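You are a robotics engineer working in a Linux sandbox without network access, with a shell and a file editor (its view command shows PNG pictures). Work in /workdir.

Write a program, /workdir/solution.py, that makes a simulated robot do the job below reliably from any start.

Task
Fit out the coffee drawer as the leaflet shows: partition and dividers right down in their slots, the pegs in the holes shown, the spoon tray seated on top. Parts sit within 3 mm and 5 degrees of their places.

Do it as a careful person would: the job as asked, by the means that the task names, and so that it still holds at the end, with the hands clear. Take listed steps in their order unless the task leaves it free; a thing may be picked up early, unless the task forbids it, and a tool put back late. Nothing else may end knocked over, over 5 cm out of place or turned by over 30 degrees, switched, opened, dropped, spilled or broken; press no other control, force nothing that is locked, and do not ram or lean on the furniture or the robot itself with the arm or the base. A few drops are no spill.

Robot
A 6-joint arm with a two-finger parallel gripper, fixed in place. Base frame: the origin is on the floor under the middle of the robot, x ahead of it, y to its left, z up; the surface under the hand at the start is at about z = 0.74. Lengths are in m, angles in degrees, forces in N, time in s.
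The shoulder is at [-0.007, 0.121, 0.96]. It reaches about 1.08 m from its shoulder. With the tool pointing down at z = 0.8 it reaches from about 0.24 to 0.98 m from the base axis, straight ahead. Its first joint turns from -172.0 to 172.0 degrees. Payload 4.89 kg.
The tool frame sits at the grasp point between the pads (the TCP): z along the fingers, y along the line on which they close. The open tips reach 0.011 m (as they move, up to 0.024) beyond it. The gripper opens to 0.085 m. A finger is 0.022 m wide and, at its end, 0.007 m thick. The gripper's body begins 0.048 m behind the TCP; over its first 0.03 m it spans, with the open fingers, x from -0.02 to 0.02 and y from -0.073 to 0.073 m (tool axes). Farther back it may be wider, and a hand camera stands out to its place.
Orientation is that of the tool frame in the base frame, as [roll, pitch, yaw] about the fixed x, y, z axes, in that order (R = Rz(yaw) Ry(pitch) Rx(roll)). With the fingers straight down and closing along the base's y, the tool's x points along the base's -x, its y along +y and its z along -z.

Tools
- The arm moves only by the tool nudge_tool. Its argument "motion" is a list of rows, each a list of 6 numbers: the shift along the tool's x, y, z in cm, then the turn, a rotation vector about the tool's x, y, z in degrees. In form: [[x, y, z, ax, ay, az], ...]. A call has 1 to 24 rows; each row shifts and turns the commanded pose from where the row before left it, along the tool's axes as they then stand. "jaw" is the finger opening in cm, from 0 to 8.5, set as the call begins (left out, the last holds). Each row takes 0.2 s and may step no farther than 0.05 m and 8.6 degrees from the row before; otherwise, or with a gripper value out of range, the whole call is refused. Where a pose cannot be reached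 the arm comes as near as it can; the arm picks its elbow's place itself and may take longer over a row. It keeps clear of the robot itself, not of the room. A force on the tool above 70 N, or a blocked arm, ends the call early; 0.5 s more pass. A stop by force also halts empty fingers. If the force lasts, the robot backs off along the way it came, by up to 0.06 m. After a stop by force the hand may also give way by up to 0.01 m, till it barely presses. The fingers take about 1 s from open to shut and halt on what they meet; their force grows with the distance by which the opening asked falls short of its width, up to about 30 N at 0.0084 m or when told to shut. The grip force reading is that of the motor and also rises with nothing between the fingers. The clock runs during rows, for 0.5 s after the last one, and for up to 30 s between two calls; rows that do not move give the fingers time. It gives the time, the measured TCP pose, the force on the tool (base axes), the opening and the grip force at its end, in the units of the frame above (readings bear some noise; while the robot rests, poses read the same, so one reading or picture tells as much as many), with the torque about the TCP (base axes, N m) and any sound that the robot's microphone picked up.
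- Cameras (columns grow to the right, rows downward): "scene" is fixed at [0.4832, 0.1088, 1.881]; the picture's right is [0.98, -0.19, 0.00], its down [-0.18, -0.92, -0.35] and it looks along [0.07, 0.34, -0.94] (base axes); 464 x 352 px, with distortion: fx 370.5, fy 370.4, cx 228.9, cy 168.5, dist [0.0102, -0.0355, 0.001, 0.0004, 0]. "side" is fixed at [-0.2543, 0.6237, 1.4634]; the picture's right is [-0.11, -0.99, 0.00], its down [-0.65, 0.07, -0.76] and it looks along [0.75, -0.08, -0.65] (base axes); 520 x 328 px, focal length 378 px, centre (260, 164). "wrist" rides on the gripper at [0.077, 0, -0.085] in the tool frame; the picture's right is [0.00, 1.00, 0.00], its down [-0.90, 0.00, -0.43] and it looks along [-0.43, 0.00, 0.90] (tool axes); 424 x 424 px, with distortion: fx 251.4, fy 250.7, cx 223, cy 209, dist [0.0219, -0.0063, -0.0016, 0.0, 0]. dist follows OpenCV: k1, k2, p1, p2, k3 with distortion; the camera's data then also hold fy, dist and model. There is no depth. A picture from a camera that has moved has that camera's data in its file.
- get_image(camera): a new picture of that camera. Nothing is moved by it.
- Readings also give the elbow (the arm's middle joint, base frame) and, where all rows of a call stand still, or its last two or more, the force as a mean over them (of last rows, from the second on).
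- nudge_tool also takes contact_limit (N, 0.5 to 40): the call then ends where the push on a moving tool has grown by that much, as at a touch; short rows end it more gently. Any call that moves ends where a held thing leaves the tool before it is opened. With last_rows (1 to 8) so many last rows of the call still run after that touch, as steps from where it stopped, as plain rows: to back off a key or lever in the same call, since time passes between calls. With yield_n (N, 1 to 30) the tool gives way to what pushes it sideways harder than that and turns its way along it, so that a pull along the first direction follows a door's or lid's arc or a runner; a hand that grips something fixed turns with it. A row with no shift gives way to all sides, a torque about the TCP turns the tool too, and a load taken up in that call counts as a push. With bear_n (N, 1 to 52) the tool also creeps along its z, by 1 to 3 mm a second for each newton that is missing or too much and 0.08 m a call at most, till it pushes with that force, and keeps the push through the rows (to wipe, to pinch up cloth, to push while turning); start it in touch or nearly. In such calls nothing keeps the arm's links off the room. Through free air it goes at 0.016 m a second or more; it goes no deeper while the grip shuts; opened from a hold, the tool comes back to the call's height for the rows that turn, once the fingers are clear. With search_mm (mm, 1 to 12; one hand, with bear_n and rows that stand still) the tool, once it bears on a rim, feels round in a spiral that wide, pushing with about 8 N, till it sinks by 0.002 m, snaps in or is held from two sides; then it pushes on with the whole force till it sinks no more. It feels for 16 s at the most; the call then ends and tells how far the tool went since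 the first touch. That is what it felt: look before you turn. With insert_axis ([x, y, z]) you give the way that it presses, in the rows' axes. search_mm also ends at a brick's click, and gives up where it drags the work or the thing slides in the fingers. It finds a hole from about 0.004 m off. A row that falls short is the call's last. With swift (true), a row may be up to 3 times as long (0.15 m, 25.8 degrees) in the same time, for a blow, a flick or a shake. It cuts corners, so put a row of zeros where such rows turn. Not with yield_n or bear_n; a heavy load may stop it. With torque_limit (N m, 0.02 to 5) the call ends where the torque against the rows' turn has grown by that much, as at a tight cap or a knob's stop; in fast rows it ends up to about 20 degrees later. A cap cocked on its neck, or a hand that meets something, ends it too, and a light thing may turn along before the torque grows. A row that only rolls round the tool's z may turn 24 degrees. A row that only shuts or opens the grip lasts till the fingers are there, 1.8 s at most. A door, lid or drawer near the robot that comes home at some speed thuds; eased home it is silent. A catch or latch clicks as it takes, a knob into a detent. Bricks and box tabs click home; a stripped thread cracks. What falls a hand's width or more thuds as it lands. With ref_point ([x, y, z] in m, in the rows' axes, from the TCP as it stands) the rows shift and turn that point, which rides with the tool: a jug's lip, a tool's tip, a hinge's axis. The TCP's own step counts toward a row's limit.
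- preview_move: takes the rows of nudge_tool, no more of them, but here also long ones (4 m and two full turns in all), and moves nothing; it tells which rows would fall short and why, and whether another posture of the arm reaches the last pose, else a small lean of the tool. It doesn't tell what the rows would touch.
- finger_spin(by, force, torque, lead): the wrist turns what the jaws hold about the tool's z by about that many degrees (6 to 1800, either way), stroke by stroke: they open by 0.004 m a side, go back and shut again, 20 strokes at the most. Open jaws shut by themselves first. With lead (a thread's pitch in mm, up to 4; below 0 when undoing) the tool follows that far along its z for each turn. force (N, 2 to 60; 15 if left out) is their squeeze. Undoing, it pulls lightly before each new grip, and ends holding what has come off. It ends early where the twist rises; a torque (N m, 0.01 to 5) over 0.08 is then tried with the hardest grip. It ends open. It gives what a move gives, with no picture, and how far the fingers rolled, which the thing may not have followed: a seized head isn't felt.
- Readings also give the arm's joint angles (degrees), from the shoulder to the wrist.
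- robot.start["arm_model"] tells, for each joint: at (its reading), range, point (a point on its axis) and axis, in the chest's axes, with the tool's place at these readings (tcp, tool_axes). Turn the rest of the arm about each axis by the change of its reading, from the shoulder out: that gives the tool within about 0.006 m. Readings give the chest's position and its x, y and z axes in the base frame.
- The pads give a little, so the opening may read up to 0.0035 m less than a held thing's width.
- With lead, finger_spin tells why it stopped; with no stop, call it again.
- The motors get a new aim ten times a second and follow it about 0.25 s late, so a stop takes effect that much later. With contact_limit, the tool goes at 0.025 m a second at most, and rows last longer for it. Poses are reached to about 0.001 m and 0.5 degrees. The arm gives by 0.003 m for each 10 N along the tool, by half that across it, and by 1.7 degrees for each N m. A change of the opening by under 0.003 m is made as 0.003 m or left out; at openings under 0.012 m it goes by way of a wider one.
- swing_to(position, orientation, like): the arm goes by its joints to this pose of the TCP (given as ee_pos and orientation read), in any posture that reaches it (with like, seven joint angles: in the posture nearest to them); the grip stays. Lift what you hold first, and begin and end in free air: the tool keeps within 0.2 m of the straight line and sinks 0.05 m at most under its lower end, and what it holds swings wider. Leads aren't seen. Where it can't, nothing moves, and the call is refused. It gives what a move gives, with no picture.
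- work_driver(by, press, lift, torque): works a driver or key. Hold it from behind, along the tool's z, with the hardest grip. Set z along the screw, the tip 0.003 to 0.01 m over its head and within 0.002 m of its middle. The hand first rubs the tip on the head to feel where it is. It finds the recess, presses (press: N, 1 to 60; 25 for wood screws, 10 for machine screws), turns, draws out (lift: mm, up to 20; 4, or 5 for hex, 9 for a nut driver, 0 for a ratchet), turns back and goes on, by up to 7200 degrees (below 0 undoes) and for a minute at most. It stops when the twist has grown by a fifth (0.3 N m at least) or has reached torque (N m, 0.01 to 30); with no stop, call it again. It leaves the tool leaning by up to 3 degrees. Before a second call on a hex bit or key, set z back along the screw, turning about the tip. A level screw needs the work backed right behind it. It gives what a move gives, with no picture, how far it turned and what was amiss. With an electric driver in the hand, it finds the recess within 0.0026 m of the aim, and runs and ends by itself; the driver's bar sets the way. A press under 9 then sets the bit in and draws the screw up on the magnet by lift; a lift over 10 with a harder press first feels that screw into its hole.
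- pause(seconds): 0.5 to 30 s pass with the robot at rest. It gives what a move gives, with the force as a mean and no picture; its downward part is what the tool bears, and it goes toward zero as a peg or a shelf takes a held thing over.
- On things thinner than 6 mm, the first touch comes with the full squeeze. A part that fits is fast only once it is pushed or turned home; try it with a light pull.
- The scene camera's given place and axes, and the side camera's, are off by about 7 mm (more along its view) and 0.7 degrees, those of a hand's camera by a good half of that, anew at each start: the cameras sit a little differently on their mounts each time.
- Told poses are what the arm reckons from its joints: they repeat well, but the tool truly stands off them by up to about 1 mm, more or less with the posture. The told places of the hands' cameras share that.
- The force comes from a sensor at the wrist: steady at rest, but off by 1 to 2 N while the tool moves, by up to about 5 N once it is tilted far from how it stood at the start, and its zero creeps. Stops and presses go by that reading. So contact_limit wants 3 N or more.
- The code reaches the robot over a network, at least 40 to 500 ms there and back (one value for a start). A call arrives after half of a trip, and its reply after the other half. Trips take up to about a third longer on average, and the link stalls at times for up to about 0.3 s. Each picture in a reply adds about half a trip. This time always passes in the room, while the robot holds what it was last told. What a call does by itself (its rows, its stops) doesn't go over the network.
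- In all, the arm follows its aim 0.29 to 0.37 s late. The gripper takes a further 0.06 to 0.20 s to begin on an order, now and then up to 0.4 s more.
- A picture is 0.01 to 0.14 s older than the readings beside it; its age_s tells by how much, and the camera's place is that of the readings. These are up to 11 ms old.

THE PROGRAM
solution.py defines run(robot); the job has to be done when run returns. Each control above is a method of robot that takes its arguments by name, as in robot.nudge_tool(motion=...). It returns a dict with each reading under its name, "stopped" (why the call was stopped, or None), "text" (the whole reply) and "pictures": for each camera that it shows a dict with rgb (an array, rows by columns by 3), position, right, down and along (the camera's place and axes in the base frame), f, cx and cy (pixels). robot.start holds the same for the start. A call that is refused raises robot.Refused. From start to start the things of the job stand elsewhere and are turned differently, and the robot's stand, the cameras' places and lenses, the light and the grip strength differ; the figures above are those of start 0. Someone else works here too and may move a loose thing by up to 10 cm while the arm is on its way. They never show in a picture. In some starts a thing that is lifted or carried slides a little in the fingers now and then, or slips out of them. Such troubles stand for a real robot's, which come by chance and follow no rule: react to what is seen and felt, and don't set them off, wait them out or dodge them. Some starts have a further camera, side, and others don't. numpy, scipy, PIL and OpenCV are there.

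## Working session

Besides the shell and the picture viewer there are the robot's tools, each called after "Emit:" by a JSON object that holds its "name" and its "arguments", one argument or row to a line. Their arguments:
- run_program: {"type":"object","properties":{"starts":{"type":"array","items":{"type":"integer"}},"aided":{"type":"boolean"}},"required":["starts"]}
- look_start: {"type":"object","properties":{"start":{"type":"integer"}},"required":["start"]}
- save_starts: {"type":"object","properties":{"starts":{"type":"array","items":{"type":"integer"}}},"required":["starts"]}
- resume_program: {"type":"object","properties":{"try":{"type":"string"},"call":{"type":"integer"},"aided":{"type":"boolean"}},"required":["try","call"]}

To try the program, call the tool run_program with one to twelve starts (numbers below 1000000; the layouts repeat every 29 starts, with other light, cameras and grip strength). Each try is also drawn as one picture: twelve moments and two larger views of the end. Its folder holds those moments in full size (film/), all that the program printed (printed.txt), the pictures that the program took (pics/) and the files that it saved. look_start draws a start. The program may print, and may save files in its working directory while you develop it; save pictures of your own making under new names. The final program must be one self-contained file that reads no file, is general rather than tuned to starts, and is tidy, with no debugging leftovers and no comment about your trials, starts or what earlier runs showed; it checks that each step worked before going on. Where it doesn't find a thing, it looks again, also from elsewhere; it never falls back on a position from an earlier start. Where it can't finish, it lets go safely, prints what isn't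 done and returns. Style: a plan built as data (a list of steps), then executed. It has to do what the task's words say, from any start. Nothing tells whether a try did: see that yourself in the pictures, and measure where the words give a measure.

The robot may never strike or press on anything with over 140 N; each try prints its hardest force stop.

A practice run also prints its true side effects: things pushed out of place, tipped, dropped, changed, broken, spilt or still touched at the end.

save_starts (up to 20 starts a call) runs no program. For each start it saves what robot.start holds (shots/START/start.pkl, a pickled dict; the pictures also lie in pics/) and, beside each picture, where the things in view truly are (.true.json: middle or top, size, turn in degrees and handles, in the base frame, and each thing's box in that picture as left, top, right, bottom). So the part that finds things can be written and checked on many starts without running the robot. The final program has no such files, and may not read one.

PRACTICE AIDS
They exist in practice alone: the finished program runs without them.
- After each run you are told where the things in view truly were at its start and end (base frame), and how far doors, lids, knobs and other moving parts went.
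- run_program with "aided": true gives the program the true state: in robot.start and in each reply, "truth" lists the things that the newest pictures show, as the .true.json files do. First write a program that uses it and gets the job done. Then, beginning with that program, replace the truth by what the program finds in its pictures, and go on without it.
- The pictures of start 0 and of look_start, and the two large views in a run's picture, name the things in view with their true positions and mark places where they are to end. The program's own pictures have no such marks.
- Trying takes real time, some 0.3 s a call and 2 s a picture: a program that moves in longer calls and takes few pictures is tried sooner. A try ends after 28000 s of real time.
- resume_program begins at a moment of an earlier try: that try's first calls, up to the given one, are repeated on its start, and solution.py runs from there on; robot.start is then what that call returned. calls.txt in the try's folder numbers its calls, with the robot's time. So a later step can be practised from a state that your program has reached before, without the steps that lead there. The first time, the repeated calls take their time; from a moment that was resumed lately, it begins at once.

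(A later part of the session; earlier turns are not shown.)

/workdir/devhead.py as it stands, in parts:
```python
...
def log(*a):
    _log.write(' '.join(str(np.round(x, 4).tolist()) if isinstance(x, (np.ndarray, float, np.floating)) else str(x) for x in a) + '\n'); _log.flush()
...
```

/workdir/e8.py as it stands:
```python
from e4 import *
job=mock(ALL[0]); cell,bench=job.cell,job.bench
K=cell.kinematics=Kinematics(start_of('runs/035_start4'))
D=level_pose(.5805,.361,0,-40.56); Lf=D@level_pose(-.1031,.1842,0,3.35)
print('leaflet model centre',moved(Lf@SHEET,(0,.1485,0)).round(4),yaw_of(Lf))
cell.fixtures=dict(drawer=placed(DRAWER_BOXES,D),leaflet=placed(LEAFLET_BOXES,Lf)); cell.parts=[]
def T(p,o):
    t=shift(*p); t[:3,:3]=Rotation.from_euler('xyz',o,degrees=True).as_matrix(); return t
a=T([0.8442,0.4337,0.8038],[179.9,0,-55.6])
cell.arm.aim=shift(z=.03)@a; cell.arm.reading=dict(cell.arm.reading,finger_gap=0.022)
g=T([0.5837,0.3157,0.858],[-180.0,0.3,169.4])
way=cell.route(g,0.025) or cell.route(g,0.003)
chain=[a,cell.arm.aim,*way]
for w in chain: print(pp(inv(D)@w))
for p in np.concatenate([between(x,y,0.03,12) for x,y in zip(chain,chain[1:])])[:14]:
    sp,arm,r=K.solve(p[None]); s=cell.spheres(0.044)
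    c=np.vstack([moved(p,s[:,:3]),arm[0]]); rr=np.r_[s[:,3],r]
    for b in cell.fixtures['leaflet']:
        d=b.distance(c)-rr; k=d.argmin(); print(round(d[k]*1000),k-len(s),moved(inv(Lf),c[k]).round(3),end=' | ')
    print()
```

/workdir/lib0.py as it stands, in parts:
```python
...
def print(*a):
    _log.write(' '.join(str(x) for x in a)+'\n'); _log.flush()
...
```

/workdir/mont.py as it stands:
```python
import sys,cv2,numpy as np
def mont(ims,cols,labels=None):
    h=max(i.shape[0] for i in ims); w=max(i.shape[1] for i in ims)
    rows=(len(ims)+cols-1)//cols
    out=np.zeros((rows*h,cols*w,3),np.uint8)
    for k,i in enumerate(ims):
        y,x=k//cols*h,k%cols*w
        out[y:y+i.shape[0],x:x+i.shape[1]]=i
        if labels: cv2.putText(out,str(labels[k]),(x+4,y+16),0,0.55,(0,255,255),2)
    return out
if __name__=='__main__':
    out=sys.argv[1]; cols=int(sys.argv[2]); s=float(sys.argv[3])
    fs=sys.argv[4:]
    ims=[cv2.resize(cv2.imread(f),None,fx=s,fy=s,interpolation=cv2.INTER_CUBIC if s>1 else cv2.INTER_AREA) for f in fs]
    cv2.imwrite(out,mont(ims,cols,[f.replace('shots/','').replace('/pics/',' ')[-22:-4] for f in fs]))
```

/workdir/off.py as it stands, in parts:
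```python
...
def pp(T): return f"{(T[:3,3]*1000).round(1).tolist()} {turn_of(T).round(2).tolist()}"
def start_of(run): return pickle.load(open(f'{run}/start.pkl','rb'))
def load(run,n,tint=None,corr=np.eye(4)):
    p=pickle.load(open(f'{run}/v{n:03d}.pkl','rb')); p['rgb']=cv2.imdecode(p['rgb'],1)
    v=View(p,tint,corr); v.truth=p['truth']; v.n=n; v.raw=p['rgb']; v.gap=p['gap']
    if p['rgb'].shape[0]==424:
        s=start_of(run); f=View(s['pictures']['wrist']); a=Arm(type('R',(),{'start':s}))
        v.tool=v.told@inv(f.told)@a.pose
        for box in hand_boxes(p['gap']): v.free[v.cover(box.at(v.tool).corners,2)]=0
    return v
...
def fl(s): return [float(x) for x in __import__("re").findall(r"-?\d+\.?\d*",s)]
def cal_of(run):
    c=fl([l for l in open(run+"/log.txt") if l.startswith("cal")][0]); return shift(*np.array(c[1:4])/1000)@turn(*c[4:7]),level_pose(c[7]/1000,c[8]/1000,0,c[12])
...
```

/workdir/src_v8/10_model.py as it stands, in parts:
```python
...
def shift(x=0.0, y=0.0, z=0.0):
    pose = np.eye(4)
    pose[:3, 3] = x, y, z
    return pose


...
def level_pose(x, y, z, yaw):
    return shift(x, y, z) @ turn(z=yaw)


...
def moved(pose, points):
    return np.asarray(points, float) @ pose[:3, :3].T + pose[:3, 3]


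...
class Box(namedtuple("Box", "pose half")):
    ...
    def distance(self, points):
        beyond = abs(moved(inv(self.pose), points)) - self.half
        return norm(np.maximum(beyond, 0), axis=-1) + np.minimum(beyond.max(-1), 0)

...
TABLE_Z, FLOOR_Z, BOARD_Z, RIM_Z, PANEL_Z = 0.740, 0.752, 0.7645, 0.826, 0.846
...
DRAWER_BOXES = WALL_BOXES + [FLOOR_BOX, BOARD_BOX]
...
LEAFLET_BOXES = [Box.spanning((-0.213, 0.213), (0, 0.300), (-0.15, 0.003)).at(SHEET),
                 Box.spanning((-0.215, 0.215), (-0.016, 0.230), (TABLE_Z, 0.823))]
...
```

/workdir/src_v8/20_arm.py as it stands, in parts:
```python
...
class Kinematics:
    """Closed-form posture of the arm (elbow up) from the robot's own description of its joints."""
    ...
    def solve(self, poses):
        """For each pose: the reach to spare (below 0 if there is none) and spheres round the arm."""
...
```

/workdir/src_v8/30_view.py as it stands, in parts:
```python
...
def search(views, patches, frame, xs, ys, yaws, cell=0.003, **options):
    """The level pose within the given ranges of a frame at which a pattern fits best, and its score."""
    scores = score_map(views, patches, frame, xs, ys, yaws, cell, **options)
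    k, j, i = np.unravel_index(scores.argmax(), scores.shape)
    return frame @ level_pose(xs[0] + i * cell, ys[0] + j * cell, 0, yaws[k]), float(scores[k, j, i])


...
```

```bash
cd /workdir; grep -n -E '^#(52[6-9]|53[0-9]|54[0-3])\b' runs/036_start2/log.txt | cut -c1-420; cat devhead.py
```

```text
699:#526 nudge rows=21  t=1303.0 p=[0.3916, 0.2004, 1.0629] o=[179.9, -9.8, -135.9] F=[0.2, 0.5, 0.5] M=[-0.06, 0.03, 0.02] gap=0.0851 g=0.1 J=[14.1, -10.8, 0.0, 109.8, 90.4, 94.8, -29.6]  {"joints allow a turn about the tool's z of": [200.0, -140.0]}
700:#527 image wrist
703:#528 nudge rows=1 {'jaw': 7.2} t=1306.1 p=[0.3916, 0.2005, 1.0629] o=[179.9, -9.8, -135.9] F=[0.6, 0.3, 0.4] M=[-0.03, 0.07, 0.02] gap=0.0721 g=0.1 J=[14.1, -10.8, 0.0, 109.8, 90.4, 94.8, -29.6]  {'mean force': [0.56, 0.48, 0.5], "joints allow a turn about the tool's z of": [200.0, -140.0]}
704:#529 nudge rows=22  t=1311.3 p=[0.286, 0.6133, 0.8023] o=[-179.7, 40.1, -135.1] F=[0.2, -1.0, 0.2] M=[0.12, -0.06, 0.09] gap=0.0721 g=0.0 J=[62.2, 39.7, 0.0, 117.8, 196.2, 101.3, 13.4]  {"joints allow a turn about the tool's z of": [160.0, -180.0]}
705:#530 nudge rows=12 {'contact_limit': 6} t=1314.8 p=[0.2952, 0.6239, 0.7802] o=[-179.9, 40.7, -135.2] F=[0.8, -0.3, -0.8] M=[0.09, -0.05, 0.06] gap=0.0721 g=0.1 J=[61.8, 43.8, 0.0, 115.5, 198.7, 101.0, 13.0] STOP stopped in row 11: the arm was blocked (forearm on something outside); the commanded pose is now the measured one {'mean force': [0.98, -0.64, -0.2], "joints allow a turn about the tool's z of": [160.0, -
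707:#531 nudge rows=3  t=1316.1 p=[0.2952, 0.6239, 0.7803] o=[-179.9, 40.7, -135.2] F=[0.9, -0.6, -0.7] M=[0.12, -0.04, 0.09] gap=0.0721 g=0.1 J=[61.8, 43.8, 0.0, 115.5, 198.6, 101.0, 13.0]  {'mean force': [0.93, -0.34, -0.62], "joints allow a turn about the tool's z of": [160.0, -180.0], 'hardest press of base, trunk or arm so far': '61 N', 'stops so far': 1}
709:#532 nudge rows=22  t=1321.6 p=[0.3918, 0.2003, 1.062] o=[179.8, -9.9, -135.8] F=[0.8, -0.6, -0.5] M=[0.07, 0.11, -0.03] gap=0.0721 g=0.2 J=[14.1, -10.7, 0.0, 109.8, 90.5, 94.8, -29.8]  {"joints allow a turn about the tool's z of": [200.0, -140.0], 'hardest press of base, trunk or arm so far': '61 N', 'stops so far': 1}
710:#533 image wrist
713:#534 nudge rows=1 {'jaw': 7.2} t=1324.2 p=[0.3918, 0.2004, 1.0619] o=[179.9, -9.9, -135.8] F=[0.9, -0.4, -0.4] M=[0.04, 0.14, -0.02] gap=0.0721 g=0.1 J=[14.1, -10.7, 0.0, 109.8, 90.5, 94.8, -29.8]  {'mean force': [0.8, -0.38, -0.33], "joints allow a turn about the tool's z of": [200.0, -140.0], 'hardest press of base, trunk or arm so far': '61 N', 'stops so far': 1}
714:#535 nudge rows=22  t=1329.4 p=[0.2861, 0.6124, 0.8025] o=[179.9, 39.9, -135.0] F=[-0.1, -0.4, 0.0] M=[0.04, -0.08, 0.03] gap=0.0721 g=0.2 J=[61.9, 39.5, 0.0, 118.0, 196.2, 100.6, 13.1]  {"joints allow a turn about the tool's z of": [160.0, -180.0], 'hardest press of base, trunk or arm so far': '61 N', 'stops so far': 1}
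715:#536 nudge rows=12 {'contact_limit': 6} t=1332.9 p=[0.2954, 0.6241, 0.7765] o=[179.7, 40.3, -135.1] F=[0.4, -0.4, -0.6] M=[0.12, -0.08, 0.04] gap=0.0721 g=0.0 J=[61.6, 44.1, 0.0, 115.4, 198.6, 100.5, 12.9] STOP stopped in row 11: the arm was blocked (forearm on something outside); the commanded pose is now the measured one {'mean force': [0.18, -0.82, 0.23], "joints allow a turn about the tool's z of": [160.0, -1
717:#537 nudge rows=3  t=1334.2 p=[0.2954, 0.6241, 0.7765] o=[179.8, 40.3, -135.1] F=[0.4, -0.6, -0.6] M=[0.13, -0.08, 0.05] gap=0.0721 g=0.1 J=[61.6, 44.1, 0.0, 115.4, 198.6, 100.5, 12.9]  {'mean force': [0.39, -0.28, -0.39], "joints allow a turn about the tool's z of": [160.0, -180.0], 'hardest press of base, trunk or arm so far': '61 N', 'stops so far': 2}
719:#538 nudge rows=23  t=1340.0 p=[0.3917, 0.2007, 1.0627] o=[179.7, -9.9, -135.7] F=[0.3, -0.5, -0.4] M=[0.06, 0.03, -0.01] gap=0.0721 g=0.1 J=[14.1, -10.7, 0.0, 109.7, 90.3, 94.7, -29.8]  {"joints allow a turn about the tool's z of": [200.0, -140.0], 'hardest press of base, trunk or arm so far': '61 N', 'stops so far': 2}
720:#539 image wrist
723:#540 nudge rows=1 {'jaw': 7.2} t=1342.5 p=[0.3918, 0.2007, 1.0627] o=[179.7, -9.9, -135.7] F=[0.1, -0.5, 0.0] M=[0.06, 0.0, -0.01] gap=0.0721 g=0.0 J=[14.1, -10.7, 0.0, 109.7, 90.3, 94.7, -29.8]  {'mean force': [0.18, -0.4, -0.14], "joints allow a turn about the tool's z of": [200.0, -140.0], 'hardest press of base, trunk or arm so far': '61 N', 'stops so far': 2}
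724:#541 nudge rows=22  t=1347.7 p=[0.2861, 0.6129, 0.802] o=[-179.7, 40.0, -134.9] F=[0.3, -0.1, 0.3] M=[0.01, -0.05, 0.04] gap=0.0721 g=0.1 J=[62.1, 39.7, 0.0, 117.9, 196.3, 101.1, 13.2]  {"joints allow a turn about the tool's z of": [160.0, -180.0], 'hardest press of base, trunk or arm so far': '61 N', 'stops so far': 2}
725:#542 nudge rows=12 {'contact_limit': 6} t=1350.4 p=[0.3013, 0.6296, 0.7668] o=[-179.7, 40.1, -134.9] F=[0.5, -0.5, 0.6] M=[0.03, 0.01, 0.06] gap=0.0721 g=0.1 J=[61.4, 45.7, 0.0, 113.8, 198.5, 100.7, 12.7] STOP stopped in row 11: the arm was blocked (forearm on something outside); the commanded pose is now the measured one {'mean force': [0.57, -0.49, 0.28], "joints allow a turn about the tool's z of": [160.0, -18
727:#543 nudge rows=3  t=1351.7 p=[0.3013, 0.6294, 0.7666] o=[-179.7, 40.1, -134.9] F=[0.3, -0.5, 0.0] M=[0.06, -0.06, 0.05] gap=0.0721 g=0.0 J=[61.4, 45.7, 0.0, 113.8, 198.4, 100.7, 12.7]  {'mean force': [0.35, -0.31, -0.03], "joints allow a turn about the tool's z of": [160.0, -180.0], 'the forearm leant on something, up to 10 N': '', 'hardest press of base, trunk or arm so far': '61 N', 'stops so far': 3}


# ---------------- development only
import pickle as _pickle, time as _time, builtins as _b, traceback as _tb
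_log = open('log.txt', 'a')
def log(*a):
    _log.write(' '.join(str(np.round(x, 4).tolist()) if isinstance(x, (np.ndarray, float, np.floating)) else str(x) for x in a) + '\n'); _log.flush()
def pp(T):
    return f"{(T[:3,3]*1000).round(1).tolist()} {turn_of(T).round(2).tolist()}"
class Rec:
    def __init__(s, r):
        s._r = r; s.start = r.start; s.Refused = r.Refused; s.n = 0; s.truth = r.start.get('truth'); s.gap = r.start['finger_gap']
        _pickle.dump(dict(r.start), open('start.pkl', 'wb'))
    def __getattr__(s, name):
        f = getattr(s._r, name)
        def call(**kw):
            r = f(**kw); s.n += 1
            if name == 'get_image':
                s.truth = r.get('truth')
                p = dict(list(r['pictures'].values())[0]); p['rgb'] = cv2.imencode('.png', p['rgb'])[1]; p['truth'] = s.truth; p['gap'] = s.gap
                _pickle.dump(p, open(f'v{s.n:03d}.pkl', 'wb'))
                log(f'#{s.n} image', kw['camera'])
            else:
                s.gap = r.get('finger_gap', s.gap)
                k = {a: b for a, b in kw.items() if a != 'motion'}
                log(f"#{s.n} {name[:5]} rows={len(kw.get('motion', []))} {k or ''} t={r.get('clock')} p={r.get('ee_pos')} o={r.get('orientation')} F={r.get('wrist_force')} M={r.get('moment')} gap={r.get('finger_gap')} g={r.get('grip_force')} J={r.get('joint angles')}",
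                    ('STOP ' + str(r['stopped'])) if r.get('stopped') else '', {a: b for a, b in r.items() if a not in ('clock','ee_pos','orientation','wrist_force','moment','finger_gap','grip_force','joint angles','stopped','text','pictures','truth','elbow','chest position','chest axes')} or '')
            return r
        return call
note = log
```

```bash
cd /workdir; python3 build.py 2>&1 | tail -1; cat build.py; cat > e11.py <<'E'
from off import *
run='runs/036_start2'
K=Kinematics(start_of(run)); print(K.base,K.upper,K.fore,K.link,K.offset,K.tool)
print(start_of(run)['arm_model'])
mount,D=cal_of(run); print(pp(D))
def T(p,o):
    t=shift(*p); t[:3,:3]=Rotation.from_euler('xyz',o,degrees=True).as_matrix(); return t
for p,o in (([0.2952, 0.6239, 0.7802],[-179.9, 40.7, -135.2]),([0.2954, 0.6241, 0.7765],[179.7, 40.3, -135.1]),([0.3013, 0.6296, 0.7668],[-179.7, 40.1, -134.9])):
    t=T(p,o); sp,arm,r=K.solve(t[None])
    print('tcp',moved(inv(D),p).round(3))
    for c,rr in zip(arm[0],r):
        d=[b.distance(moved(inv(D),c))-rr for b in DRAWER_BOXES]
        print(moved(inv(D),c).round(3),np.round(min(d)*1000),np.argmin(d))
E
python3 e11.py; grep -n -i 'leant\|forearm\|hardest press' runs/*/log.txt | awk -F: '{print $1}' | uniq -c; cat runs/036_start2/printed.txt | tail -20
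```

```text
import glob,sys,re
src=''.join(open(f).read() for f in sorted(glob.glob('/workdir/src/[0-9]*.py')))
open('/workdir/core.py','w').write(src)
if len(sys.argv)>1 and sys.argv[1]=='final': src=re.sub(r'(?m)^ *note\(.*\n','',src); compile(src,'s','exec')
elif len(sys.argv)>1: src+=''.join(open('/workdir/'+f).read() for f in sys.argv[1:])
if len(sys.argv)>1: open('/workdir/solution.py','w').write(src)
[6.0e-02 1.0e-04 9.6e-01] 0.4250264139053077 0.3919826614841849 0.10004808261725227 0.13403692805494286 0.24198071753203376
{'at': [12.07, 2.56, 0.0, 101.38, 103.99, 89.85, 11.91], 'range': [[-170.0, 170.0], [-95.0, 112.0], [0.0, 0.0], [2.0, 164.0], [-66.0, 273.0], [-170.0, 170.0], [-175.0, 175.0]], 'point': [[0.06, 0.0, 0.0], [0.0311, 0.1349, 0.0], [0.0311, 0.1349, 0.0], [0.0771, 0.0108, 0.4246], [0.4491, 0.0904, 0.3301], [0.4226, 0.2146, 0.3301], [0.5204, 0.2358, 0.2302]], 'axis': [[0.0, 0.0, 1.0], [-0.2091, 0.9779, 0.0], [0.0, 0.0, 0.0], [-0.2091, 0.9779, 0.0], [0.2091, -0.9779, 0.0], [-0.9779, -0.2091, -0.0008], [0.0002, 0.0027, -1.0]], 'slides': [False, False, False, False, False, False, False], 'tcp': [0.5204, 0.2361, 0.0882], 'tool_axes': [[-1.0, -0.0028, -0.0002], [-0.0028, 1.0, 0.0027], [0.0002, 0.0027, -1.0]]}
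[552.3, 355.7, 0.0] [0.0, 0.0, -45.9]
tcp [-0.372  0.002  0.78 ]
[-0.37  -0.156  0.964] 87.0 5
[-0.37  -0.175  0.986] 111.0 5
[-0.358 -0.193  0.932] 67.0 5
[-0.347 -0.229  0.9  ] 66.0 5
[-0.339 -0.251  0.881] 75.0 5
[-0.289 -0.211  0.9  ] 40.0 5
[-0.219 -0.189  0.9  ] 23.0 5
[-0.2   -0.183  0.9  ] 19.0 5
[-0.21  -0.215  0.973] 104.0 5
[-0.202 -0.241  1.047] 181.0 6
[-0.194 -0.268  1.12 ] 257.0 6
tcp [-0.372  0.002  0.776]
[-0.368 -0.154  0.961] 84.0 5
[-0.368 -0.174  0.984] 107.0 5
[-0.356 -0.191  0.929] 64.0 5
[-0.345 -0.228  0.898] 63.0 5
[-0.338 -0.25   0.879] 73.0 5
[-0.288 -0.21   0.898] 38.0 5
[-0.217 -0.188  0.898] 21.0 5
[-0.198 -0.182  0.898] 17.0 5
[-0.209 -0.214  0.971] 102.0 5
[-0.201 -0.24   1.045] 178.0 6
[-0.192 -0.266  1.118] 254.0 6
tcp [-0.371  0.01   0.767]
[-0.37  -0.146  0.952] 77.0 5
[-0.37  -0.165  0.975] 98.0 5
[-0.358 -0.183  0.921] 54.0 5
[-0.347 -0.22   0.889] 54.0 5
[-0.34  -0.242  0.87 ] 64.0 5
[-0.289 -0.202  0.889] 26.0 5
[-0.219 -0.18   0.889] 9.0 5
[-0.2   -0.174  0.889] 5.0 5
[-0.211 -0.206  0.963] 90.0 5
[-0.202 -0.232  1.036] 168.0 5
[-0.194 -0.258  1.11 ] 244.0 6
    350 runs/036_start2/log.txt
partition: practice drop
right long divider: practice drop
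right long divider: stopped in row 11: the arm was blocked (forearm on something outside); the commanded pose is now the measured one
right long divider: stopped in row 11: the arm was blocked (forearm on something outside); the commanded pose is now the measured one
right long divider: stopped in row 11: the arm was blocked (forearm on something outside); the commanded pose is now the measured one
back cross divider: practice drop
Stopped: practice over
Not done: front cross divider, back left peg, back right peg, front left peg, front right peg, spoon tray
```

View /workdir/runs/036_start2/film.png

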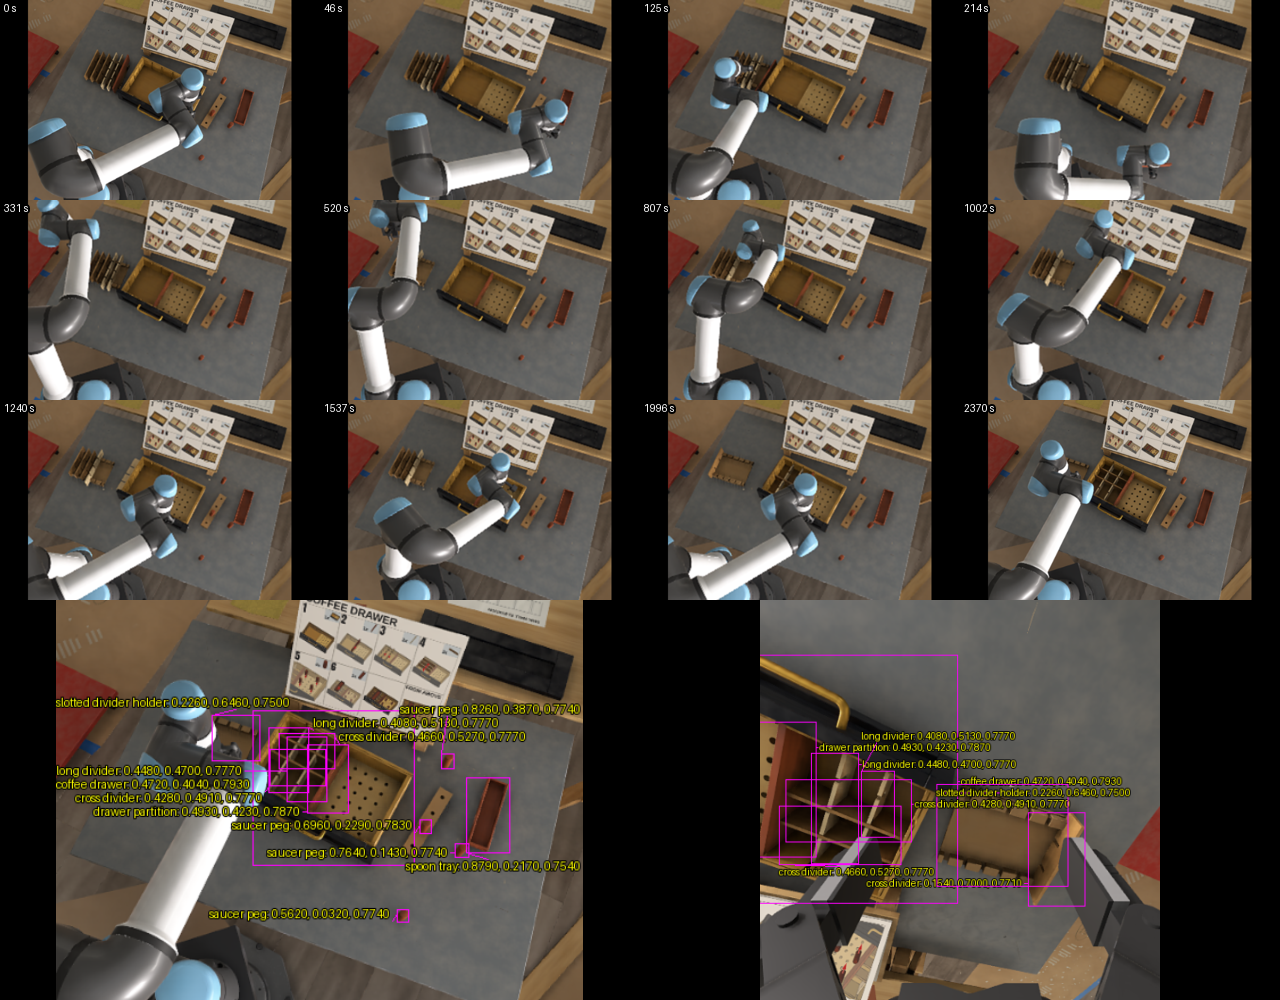

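```bash
cd /workdir; cat > e12.py <<'E'
from off import *
import re
run='runs/036_start2'
for n in (519,527,533,539,545,561):
    p=pickle.load(open(f'{run}/v{n:03d}.pkl','rb'))
    print(n,[(t.get('name'),t.get('middle') or t.get('top'),t.get('turn')) for t in (p['truth'] or []) if 'coffee drawer' in str(t.get('name'))] or str(p['truth'])[:300])
def T(p,o):
    t=shift(*p); t[:3,:3]=Rotation.from_euler('xyz',o,degrees=True).as_matrix(); return t
res=[]
for run in sorted(glob.glob('runs/02[4-9]_*')+glob.glob('runs/03*')):
    if not os.path.exists(run+'/log.txt'): continue
    try: mount,D=cal_of(run)
    except Exception: continue
    K=Kinematics(start_of(run)); L=[l for l in open(run+'/log.txt') if ' p=[' in l and l.startswith('#')]
    P=np.array([T(fl(re.search(r' p=\[(.*?)\]',l).group(1)),fl(re.search(r' o=\[(.*?)\]',l).group(1))) for l in L])
    sp,arm,r=K.solve(P); c=moved(inv(D),arm)
    d=np.min([b.distance(c) for b in DRAWER_BOXES]+[c[...,2]-TABLE_Z],0)
    for k in range(8):
        i=d[:,k].argmin(); res.append((k,round(d[i,k]*1000),run,L[i].split()[0],c[i,k].round(3).tolist()))
for k in range(8):
    print(k,[x[1:4] for x in sorted(x for x in res if x[0]==k)[:5]])
E
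python3 e12.py
```

```text
519 [('coffee drawer', None, None)]
527 [('coffee drawer', None, None)]
533 [('coffee drawer', None, None)]
539 [('coffee drawer', None, None)]
545 [('coffee drawer', None, None)]
561 [('coffee drawer', None, None)]
0 [(111, 'runs/025_start24', '#628'), (115, 'runs/034_start40', '#467'), (118, 'runs/033_start57', '#345'), (120, 'runs/026_start28', '#385'), (122, 'runs/036_start2', '#898')]
1 [(130, 'runs/025_start24', '#628'), (135, 'runs/036_start2', '#897'), (139, 'runs/034_start40', '#467'), (140, 'runs/031_start39', '#673'), (141, 'runs/033_start57', '#345')]
2 [(84, 'runs/031_start39', '#673'), (106, 'runs/036_start2', '#549'), (109, 'runs/034_start49', '#124'), (109, 'runs/036_start20', '#622'), (111, 'runs/028_start38', '#542')]
3 [(55, 'runs/031_start39', '#673'), (84, 'runs/034_start49', '#124'), (93, 'runs/031_start46', '#479'), (102, 'runs/028_start38', '#542'), (103, 'runs/026_start30', '#389')]
4 [(55, 'runs/031_start39', '#673'), (69, 'runs/031_start46', '#479'), (78, 'runs/034_start49', '#124'), (79, 'runs/028_start38', '#568'), (81, 'runs/034_start38', '#570')]
5 [(74, 'runs/034_start49', '#124'), (78, 'runs/036_start2', '#548'), (83, 'runs/036_start20', '#622'), (93, 'runs/026_start30', '#389'), (93, 'runs/031_start46', '#479')]
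6 [(60, 'runs/036_start2', '#549'), (73, 'runs/036_start20', '#622'), (74, 'runs/034_start49', '#124'), (93, 'runs/031_start46', '#479'), (109, 'runs/026_start30', '#389')]
7 [(56, 'runs/036_start2', '#549'), (71, 'runs/036_start20', '#622'), (74, 'runs/034_start49', '#124'), (93, 'runs/031_start46', '#479'), (112, 'runs/035_start1', '#401')]
```

```bash
cd /workdir; python3 - <<'E'
import pickle
for n in (519,527,533,539,545,561):
    p=pickle.load(open(f'runs/036_start2/v{n:03d}.pkl','rb'))
    print(n,[{k:v for k,v in t.items() if k not in('box',)} for t in (p['truth'] or []) if 'coffee drawer' in str(t.get('name'))])
E
grep -n -E '^#(54[4-9]|55[0-9])\b' runs/036_start2/log.txt | cut -c1-200; grep -E '^#(62[0-4])\b' runs/036_start20/log.txt | cut -c1-200;  grep -E '^#(12[2-6])\b' runs/034_start49/log.txt | cut -c1-200; grep -E '^#(67[1-5])\b' runs/031_start39/log.txt | cut -c1-300
```

```text
519 [{'name': 'coffee drawer', 'centre': [0.469, 0.401, 0.793], 'size': [0.41, 0.289, 0.106], 'yaw': -46.0, 'tilt': 0, 'foot_top_z': [0.74, 0.846], 'handles': [[0.371, 0.306, 0.831]]}]
527 [{'name': 'coffee drawer', 'centre': [0.469, 0.401, 0.793], 'size': [0.41, 0.289, 0.106], 'yaw': -46.0, 'tilt': 0, 'foot_top_z': [0.74, 0.846], 'handles': [[0.371, 0.306, 0.831]]}]
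533 [{'name': 'coffee drawer', 'centre': [0.47, 0.402, 0.793], 'size': [0.41, 0.289, 0.106], 'yaw': -46.0, 'tilt': 0, 'foot_top_z': [0.74, 0.846], 'handles': [[0.372, 0.307, 0.831]]}]
539 [{'name': 'coffee drawer', 'centre': [0.471, 0.403, 0.793], 'size': [0.41, 0.289, 0.106], 'yaw': -46.0, 'tilt': 0, 'foot_top_z': [0.74, 0.846], 'handles': [[0.372, 0.309, 0.831]]}]
545 [{'name': 'coffee drawer', 'centre': [0.472, 0.404, 0.793], 'size': [0.41, 0.289, 0.106], 'yaw': -47.0, 'tilt': 0, 'foot_top_z': [0.74, 0.846], 'handles': [[0.373, 0.31, 0.831]]}]
561 [{'name': 'coffee drawer', 'centre': [0.472, 0.404, 0.793], 'size': [0.41, 0.289, 0.106], 'yaw': -47.0, 'tilt': 0, 'foot_top_z': [0.74, 0.846], 'handles': [[0.373, 0.31, 0.831]]}]
729:#544 nudge rows=23  t=1357.4 p=[0.3929, 0.1994, 1.0611] o=[179.9, -9.7, -135.9] F=[0.7, -0.2, 0.0] M=[0.03, 0.13, -0.02] gap=0.0721 g=0.2 J=[13.9, -10.8, 0.0, 110.1, 90.9, 94.8, -29.9]  {"joints a
730:#545 image wrist
733:#546 nudge rows=1 {'jaw': 7.2} t=1360.0 p=[0.3929, 0.1995, 1.061] o=[180.0, -9.7, -135.9] F=[0.7, 0.1, 0.1] M=[-0.02, 0.12, -0.01] gap=0.0721 g=0.0 J=[13.9, -10.8, 0.0, 110.1, 90.9, 94.8, -29.9]  
734:#547 nudge rows=22  t=1365.2 p=[0.2851, 0.6131, 0.8027] o=[179.8, 39.8, -135.3] F=[-0.4, -0.4, 0.6] M=[0.01, -0.1, 0.01] gap=0.0721 g=0.0 J=[62.1, 39.5, 0.0, 118.0, 196.0, 100.8, 13.5]  {"joints a
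735:#548 nudge rows=12 {'contact_limit': 6} t=1368.3 p=[0.3011, 0.6304, 0.7666] o=[179.7, 40.0, -135.3] F=[0.4, -0.6, 0.4] M=[0.05, -0.03, 0.06] gap=0.0721 g=0.0 J=[61.3, 45.8, 0.0, 113.7, 198.4, 100.
736:#549 nudge rows=1 {'jaw': 3.8} t=1369.8 p=[0.3014, 0.6293, 0.7664] o=[-179.9, 40.4, -135.1] F=[-0.6, -1.3, 5.4] M=[0.04, -0.11, 0.11] gap=0.05 g=29.8 J=[61.4, 46.0, 0.0, 113.9, 199.1, 100.8, 12.7]
737:#550 nudge rows=11 {'contact_limit': 20} t=1372.7 p=[0.3012, 0.6289, 0.7944] o=[-179.7, 40.3, -135.0] F=[0.0, -0.5, -0.9] M=[0.1, -0.09, 0.05] gap=0.05 g=30.1 J=[61.5, 42.0, 0.0, 114.5, 195.6, 100
738:#551 nudge rows=3  t=1374.0 p=[0.3011, 0.629, 0.7971] o=[-179.7, 40.2, -135.0] F=[0.4, -0.9, -0.4] M=[0.1, -0.02, 0.08] gap=0.05 g=29.8 J=[61.5, 41.7, 0.0, 114.5, 195.2, 100.8, 12.7]  {"joints all
739:#552 nudge rows=24  t=1380.0 p=[0.4995, 0.2494, 1.0582] o=[-179.6, -60.5, -136.0] F=[1.3, 0.1, 0.3] M=[0.06, 0.14, -0.11] gap=0.05 g=29.9 J=[23.1, 37.0, 0.0, 58.3, 36.7, 108.5, -10.7]  {"joints al
740:#553 nudge rows=6  t=1381.9 p=[0.4995, 0.2492, 0.9278] o=[-179.5, -60.5, -135.9] F=[1.3, 0.5, 0.1] M=[-0.01, 0.12, -0.03] gap=0.05 g=30.0 J=[23.1, 41.5, 0.0, 70.2, 53.1, 108.6, -10.7]  {"joints al
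741:#554 nudge rows=19 {'contact_limit': 6} t=1385.5 p=[0.5001, 0.2498, 0.8782] o=[-179.5, -60.5, -136.5] F=[2.0, 0.5, 2.3] M=[0.07, 0.17, -0.11] gap=0.05 g=29.9 J=[23.0, 44.7, 0.0, 72.5, 58.4, 108.3,
742:#555 nudge rows=7 {'contact_limit': 6} t=1386.6 p=[0.5003, 0.2501, 0.8781] o=[-179.4, -60.5, -136.6] F=[2.4, -0.4, 1.8] M=[0.08, 0.16, -0.2] gap=0.05 g=30.3 J=[23.0, 44.8, 0.0, 72.5, 58.4, 108.3, 
743:#556 nudge rows=1 {'jaw': 7.2} t=1387.9 p=[0.4999, 0.2492, 0.8779] o=[179.7, -60.8, -135.8] F=[1.9, 0.3, 0.7] M=[0.03, 0.17, -0.12] gap=0.0728 g=0.1 J=[22.9, 44.9, 0.0, 72.4, 58.2, 108.2, -10.8]  
744:#557 nudge rows=3  t=1389.2 p=[0.5211, 0.2705, 0.9069] o=[179.8, -60.5, -135.8] F=[1.6, 0.0, 0.7] M=[0.04, 0.13, -0.11] gap=0.0728 g=0.0 J=[23.8, 47.0, 0.0, 63.7, 51.7, 107.5, -10.4]  {"joints all
745:#558 nudge rows=1 {'jaw': 8.5} t=1390.5 p=[0.5211, 0.2704, 0.9069] o=[179.8, -60.5, -135.8] F=[1.7, 0.1, 0.6] M=[0.02, 0.15, -0.1] gap=0.0851 g=0.1 J=[23.8, 47.0, 0.0, 63.7, 51.7, 107.5, -10.4]  {
746:#559 nudge rows=24  t=1396.2 p=[0.4447, 0.2732, 1.0757] o=[-179.9, 13.4, 128.8] F=[1.3, -1.0, 0.1] M=[0.13, 0.15, 0.01] gap=0.0851 g=0.1 J=[25.7, -4.2, 0.0, 105.6, 104.4, 103.1, 76.5]  {"joints al
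#620 nudge rows=22  t=1509.4 p=[0.3233, 0.613, 0.8018] o=[179.9, 39.9, -137.1] F=[-1.0, -0.6, -0.7] M=[0.15, -0.16, 0.01] gap=0.072 g=0.1 J=[58.9, 40.4, 0.0, 115.8, 195.0, 100.1, 12.4]  {"joints allow
#621 nudge rows=12 {'contact_limit': 6} t=1512.6 p=[0.3395, 0.6281, 0.7643] o=[179.9, 39.9, -137.1] F=[-1.4, -0.3, -1.3] M=[0.16, -0.24, -0.01] gap=0.072 g=0.0 J=[58.2, 46.7, 0.0, 111.7, 197.2, 99.7, 
#622 nudge rows=1 {'jaw': 3.8} t=1514.1 p=[0.3396, 0.6291, 0.7638] o=[179.9, 39.9, -137.2] F=[-0.3, -0.1, 1.1] M=[0.13, -0.09, 0.05] gap=0.05 g=23.7 J=[58.3, 46.8, 0.0, 111.5, 197.2, 99.7, 11.9]  {'me
#623 nudge rows=11 {'contact_limit': 20} t=1517.1 p=[0.3396, 0.6287, 0.7939] o=[-180.0, 39.8, -137.1] F=[-0.7, -1.0, -2.2] M=[0.25, -0.18, 0.04] gap=0.05 g=23.6 J=[58.3, 42.7, 0.0, 112.2, 193.7, 99.7,
#624 nudge rows=6  t=1519.1 p=[0.3393, 0.6286, 0.9037] o=[179.9, 39.7, -137.1] F=[-0.4, -0.7, -2.3] M=[0.17, -0.09, 0.03] gap=0.05 g=24.1 J=[58.2, 29.1, 0.0, 111.7, 179.5, 99.7, 12.0]  {"joints allow 
#122 nudge rows=23  t=273.6 p=[0.3502, 0.66, 0.8028] o=[-180.0, 29.8, -118.8] F=[1.2, 0.0, 1.2] M=[-0.08, 0.17, 0.05] gap=0.0852 g=0.1 J=[54.4, 40.2, 0.0, 104.8, 174.7, 86.7, -5.9]  {"joints allow a t
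#123 nudge rows=13 {'contact_limit': 6} t=276.9 p=[0.3583, 0.6749, 0.7613] o=[-180.0, 29.8, -118.8] F=[1.0, 0.5, 1.2] M=[-0.14, 0.16, 0.01] gap=0.0852 g=0.1 J=[54.6, 46.4, 0.0, 101.4, 177.5, 86.8, -5.
#124 nudge rows=1 {'jaw': 5.8} t=278.4 p=[0.3586, 0.6741, 0.761] o=[-179.9, 30.2, -118.4] F=[1.0, -0.3, 2.2] M=[-0.21, 0.28, 0.04] gap=0.0699 g=35.4 J=[54.5, 46.4, 0.0, 101.7, 178.1, 86.5, -6.2]  {'me
#125 nudge rows=11 {'contact_limit': 20} t=281.3 p=[0.3588, 0.6744, 0.7906] o=[180.0, 30.2, -118.4] F=[0.9, 0.8, -0.3] M=[-0.12, 0.12, -0.02] gap=0.0699 g=35.7 J=[54.5, 43.0, 0.0, 101.9, 174.9, 86.5, 
#126 nudge rows=3  t=282.6 p=[0.3588, 0.6744, 0.7906] o=[180.0, 30.2, -118.4] F=[1.0, 0.6, -0.3] M=[-0.09, 0.13, 0.0] gap=0.0699 g=35.7 J=[54.5, 43.0, 0.0, 101.9, 174.9, 86.5, -6.2]  {"joints allow a 
#671 nudge rows=3  t=1692.2 p=[0.8663, 0.3199, 0.8062] o=[180.0, 39.9, -156.7] F=[-1.2, 0.0, -0.3] M=[-0.02, -0.15, -0.03] gap=0.0444 g=0.0 J=[10.4, 54.5, 0.0, 80.8, 174.5, 81.8, -9.9]  {"joints allow a turn about the tool's z of": [180.0, -160.0]}
#672 image wrist
#673 nudge rows=12 {'contact_limit': 6} t=1696.2 p=[0.8878, 0.3287, 0.7676] o=[180.0, 39.9, -156.2] F=[-1.1, 0.2, -0.5] M=[-0.01, -0.15, -0.04] gap=0.0444 g=0.1 J=[10.7, 60.5, 0.0, 74.8, 174.4, 81.7, -10.1]  {'mean force': [-0.98, 0.17, -0.07], "joints allow a turn about the tool's z of": [180.0, -1
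#674 nudge rows=1 {'jaw': 0.0} t=1698.1 p=[0.8878, 0.3287, 0.7677] o=[180.0, 39.9, -156.2] F=[-0.7, 0.2, 0.1] M=[-0.05, -0.07, -0.04] gap=0.0216 g=37.6 J=[10.7, 60.5, 0.0, 74.8, 174.5, 81.7, -10.1]  {'mean force': [-1.08, 0.13, 0.03], "joints allow a turn about the tool's z of": [180.0, -160.0]}
#675 nudge rows=3  t=1699.8 p=[0.8877, 0.3288, 0.7981] o=[180.0, 39.9, -156.2] F=[-1.0, 0.3, -0.9] M=[-0.01, -0.17, -0.06] gap=0.0216 g=37.5 J=[10.7, 57.6, 0.0, 75.4, 172.1, 81.7, -10.1]  {"joints allow a turn about the tool's z of": [180.0, -160.0]}
```

```bash
cd /workdir; grep -h leaflet runs/033_start57/log.txt | head -3; cat > e12.py <<'E'
from off import *
import re
def T(p,o):
    t=shift(*p); t[:3,:3]=Rotation.from_euler('xyz',o,degrees=True).as_matrix(); return t
res=[]
for run in sorted(glob.glob('runs/02[6-9]_*')+glob.glob('runs/03*')):
    if not os.path.exists(run+'/log.txt'): continue
    try:
        mount,D=cal_of(run); lf=fl([l for l in open(run+'/log.txt') if l.startswith('leaflet')][0])
    except Exception: continue
    Lf=D@level_pose(lf[0]/1000,lf[1]/1000,0,lf[5])
    K=Kinematics(start_of(run)); L=[l for l in open(run+'/log.txt') if ' p=[' in l and l.startswith('#')]
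    P=np.array([T(fl(re.search(r' p=\[(.*?)\]',l).group(1)),fl(re.search(r' o=\[(.*?)\]',l).group(1))) for l in L])
    sp,arm,r=K.solve(P); c=moved(inv(Lf),arm)
    d=np.min([b.distance(c) for b in LEAFLET_BOXES],0)
    for k in range(11):
        i=d[:,k].argmin(); res.append((k,round(d[i,k]*1000),run[5:],L[i].split()[0],c[i,k].round(3).tolist()))
for k in range(11):
    print(k,[x[1:4] for x in sorted(x for x in res if x[0]==k)[:6]])
E
python3 e12.py; python3 e8.py
```

```text
leaflet [-105.3, 174.8, 0.0] [0.0, 0.0, 4.25] 0.9303 0.7251
0 [(67, '028_start37', '#271'), (82, '036_start20', '#250'), (86, '036_start17', '#436'), (92, '031_start46', '#238'), (93, '030_start46', '#289'), (97, '035_start4', '#394')]
1 [(63, '028_start37', '#271'), (82, '036_start20', '#250'), (86, '036_start17', '#436'), (97, '031_start46', '#238'), (98, '030_start46', '#289'), (98, '034_start37', '#259')]
2 [(104, '028_start37', '#273'), (124, '035_start4', '#394'), (124, '036_start20', '#250'), (128, '036_start17', '#436'), (132, '030_start46', '#289'), (132, '031_start46', '#238')]
3 [(148, '028_start37', '#273'), (159, '035_start4', '#394'), (169, '035_start3', '#499'), (170, '036_start20', '#250'), (171, '026_start30', '#389'), (171, '033_start59', '#427')]
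4 [(176, '028_start37', '#273'), (181, '035_start4', '#394'), (186, '026_start30', '#389'), (186, '033_start59', '#427'), (187, '035_start1', '#612'), (190, '035_start3', '#499')]
5 [(136, '028_start37', '#273'), (155, '035_start2', '#358'), (160, '036_start20', '#250'), (162, '030_start46', '#289'), (164, '031_start46', '#238'), (164, '036_start17', '#436')]
6 [(134, '028_start37', '#273'), (150, '035_start2', '#358'), (158, '036_start20', '#250'), (160, '030_start46', '#289'), (162, '031_start46', '#238'), (162, '034_start37', '#259')]
7 [(133, '028_start37', '#273'), (149, '035_start2', '#500'), (157, '036_start20', '#250'), (159, '030_start46', '#289'), (161, '031_start46', '#238'), (161, '034_start37', '#259')]
8 [(210, '028_start37', '#273'), (228, '035_start2', '#358'), (236, '036_start20', '#250'), (238, '030_start46', '#289'), (239, '034_start37', '#259'), (240, '031_start46', '#238')]
9 [(286, '028_start37', '#273'), (306, '035_start2', '#500'), (313, '036_start20', '#250'), (315, '030_start46', '#289'), (316, '034_start37', '#259'), (317, '031_start46', '#238')]
10 [(360, '028_start37', '#271'), (383, '035_start2', '#500'), (391, '036_start20', '#250'), (393, '030_start46', '#289'), (394, '034_start37', '#259'), (395, '031_start46', '#238')]
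leaflet model centre [0.6668 0.6271 0.949 ] -37.21
[153.1, 226.7, 803.8] [178.35, -23.54, -0.02]
[153.1, 226.7, 833.8] [178.35, -23.54, -0.02]
[139.1, 189.2, 883.8] [178.35, -23.54, -0.02]
[31.9, -32.3, 898.0] [-46.45, 173.6, 0.12]
[31.9, -32.3, 858.0] [-46.45, 173.6, 0.12]
16 -5 [0.258 0.028 0.941] | 21 -76 [0.238 0.003 0.841] | 
19 -76 [0.238 0.003 0.856] | 24 -115 [0.243 0.005 0.815] | 
22 -115 [ 0.237 -0.007  0.832] | 20 -115 [ 0.237 -0.007  0.832] | 
24 -21 [0.245 0.035 0.889] | 27 -115 [ 0.232 -0.019  0.849] | 
26 -21 [0.24  0.023 0.906] | 43 -115 [ 0.227 -0.031  0.865] | 
29 -60 [ 0.238 -0.001  0.866] | 45 -60 [ 0.238 -0.001  0.866] | 
40 -60 [ 0.233 -0.021  0.868] | 44 -60 [ 0.233 -0.021  0.868] | 
55 -60 [ 0.228 -0.041  0.869] | 50 -60 [ 0.228 -0.041  0.869] | 
73 -60 [ 0.222 -0.062  0.87 ] | 63 -60 [ 0.222 -0.062  0.87 ] | 
92 -60 [ 0.215 -0.085  0.871] | 80 -60 [ 0.215 -0.085  0.871] | 
112 -60 [ 0.207 -0.107  0.872] | 100 -60 [ 0.207 -0.107  0.872] | 
128 -115 [ 0.148 -0.124  0.873] | 115 -115 [ 0.148 -0.124  0.873] | 
141 -115 [ 0.14  -0.137  0.875] | 128 -115 [ 0.14  -0.137  0.875] | 
154 -115 [ 0.134 -0.151  0.876] | 141 -115 [ 0.134 -0.151  0.876] | 
```

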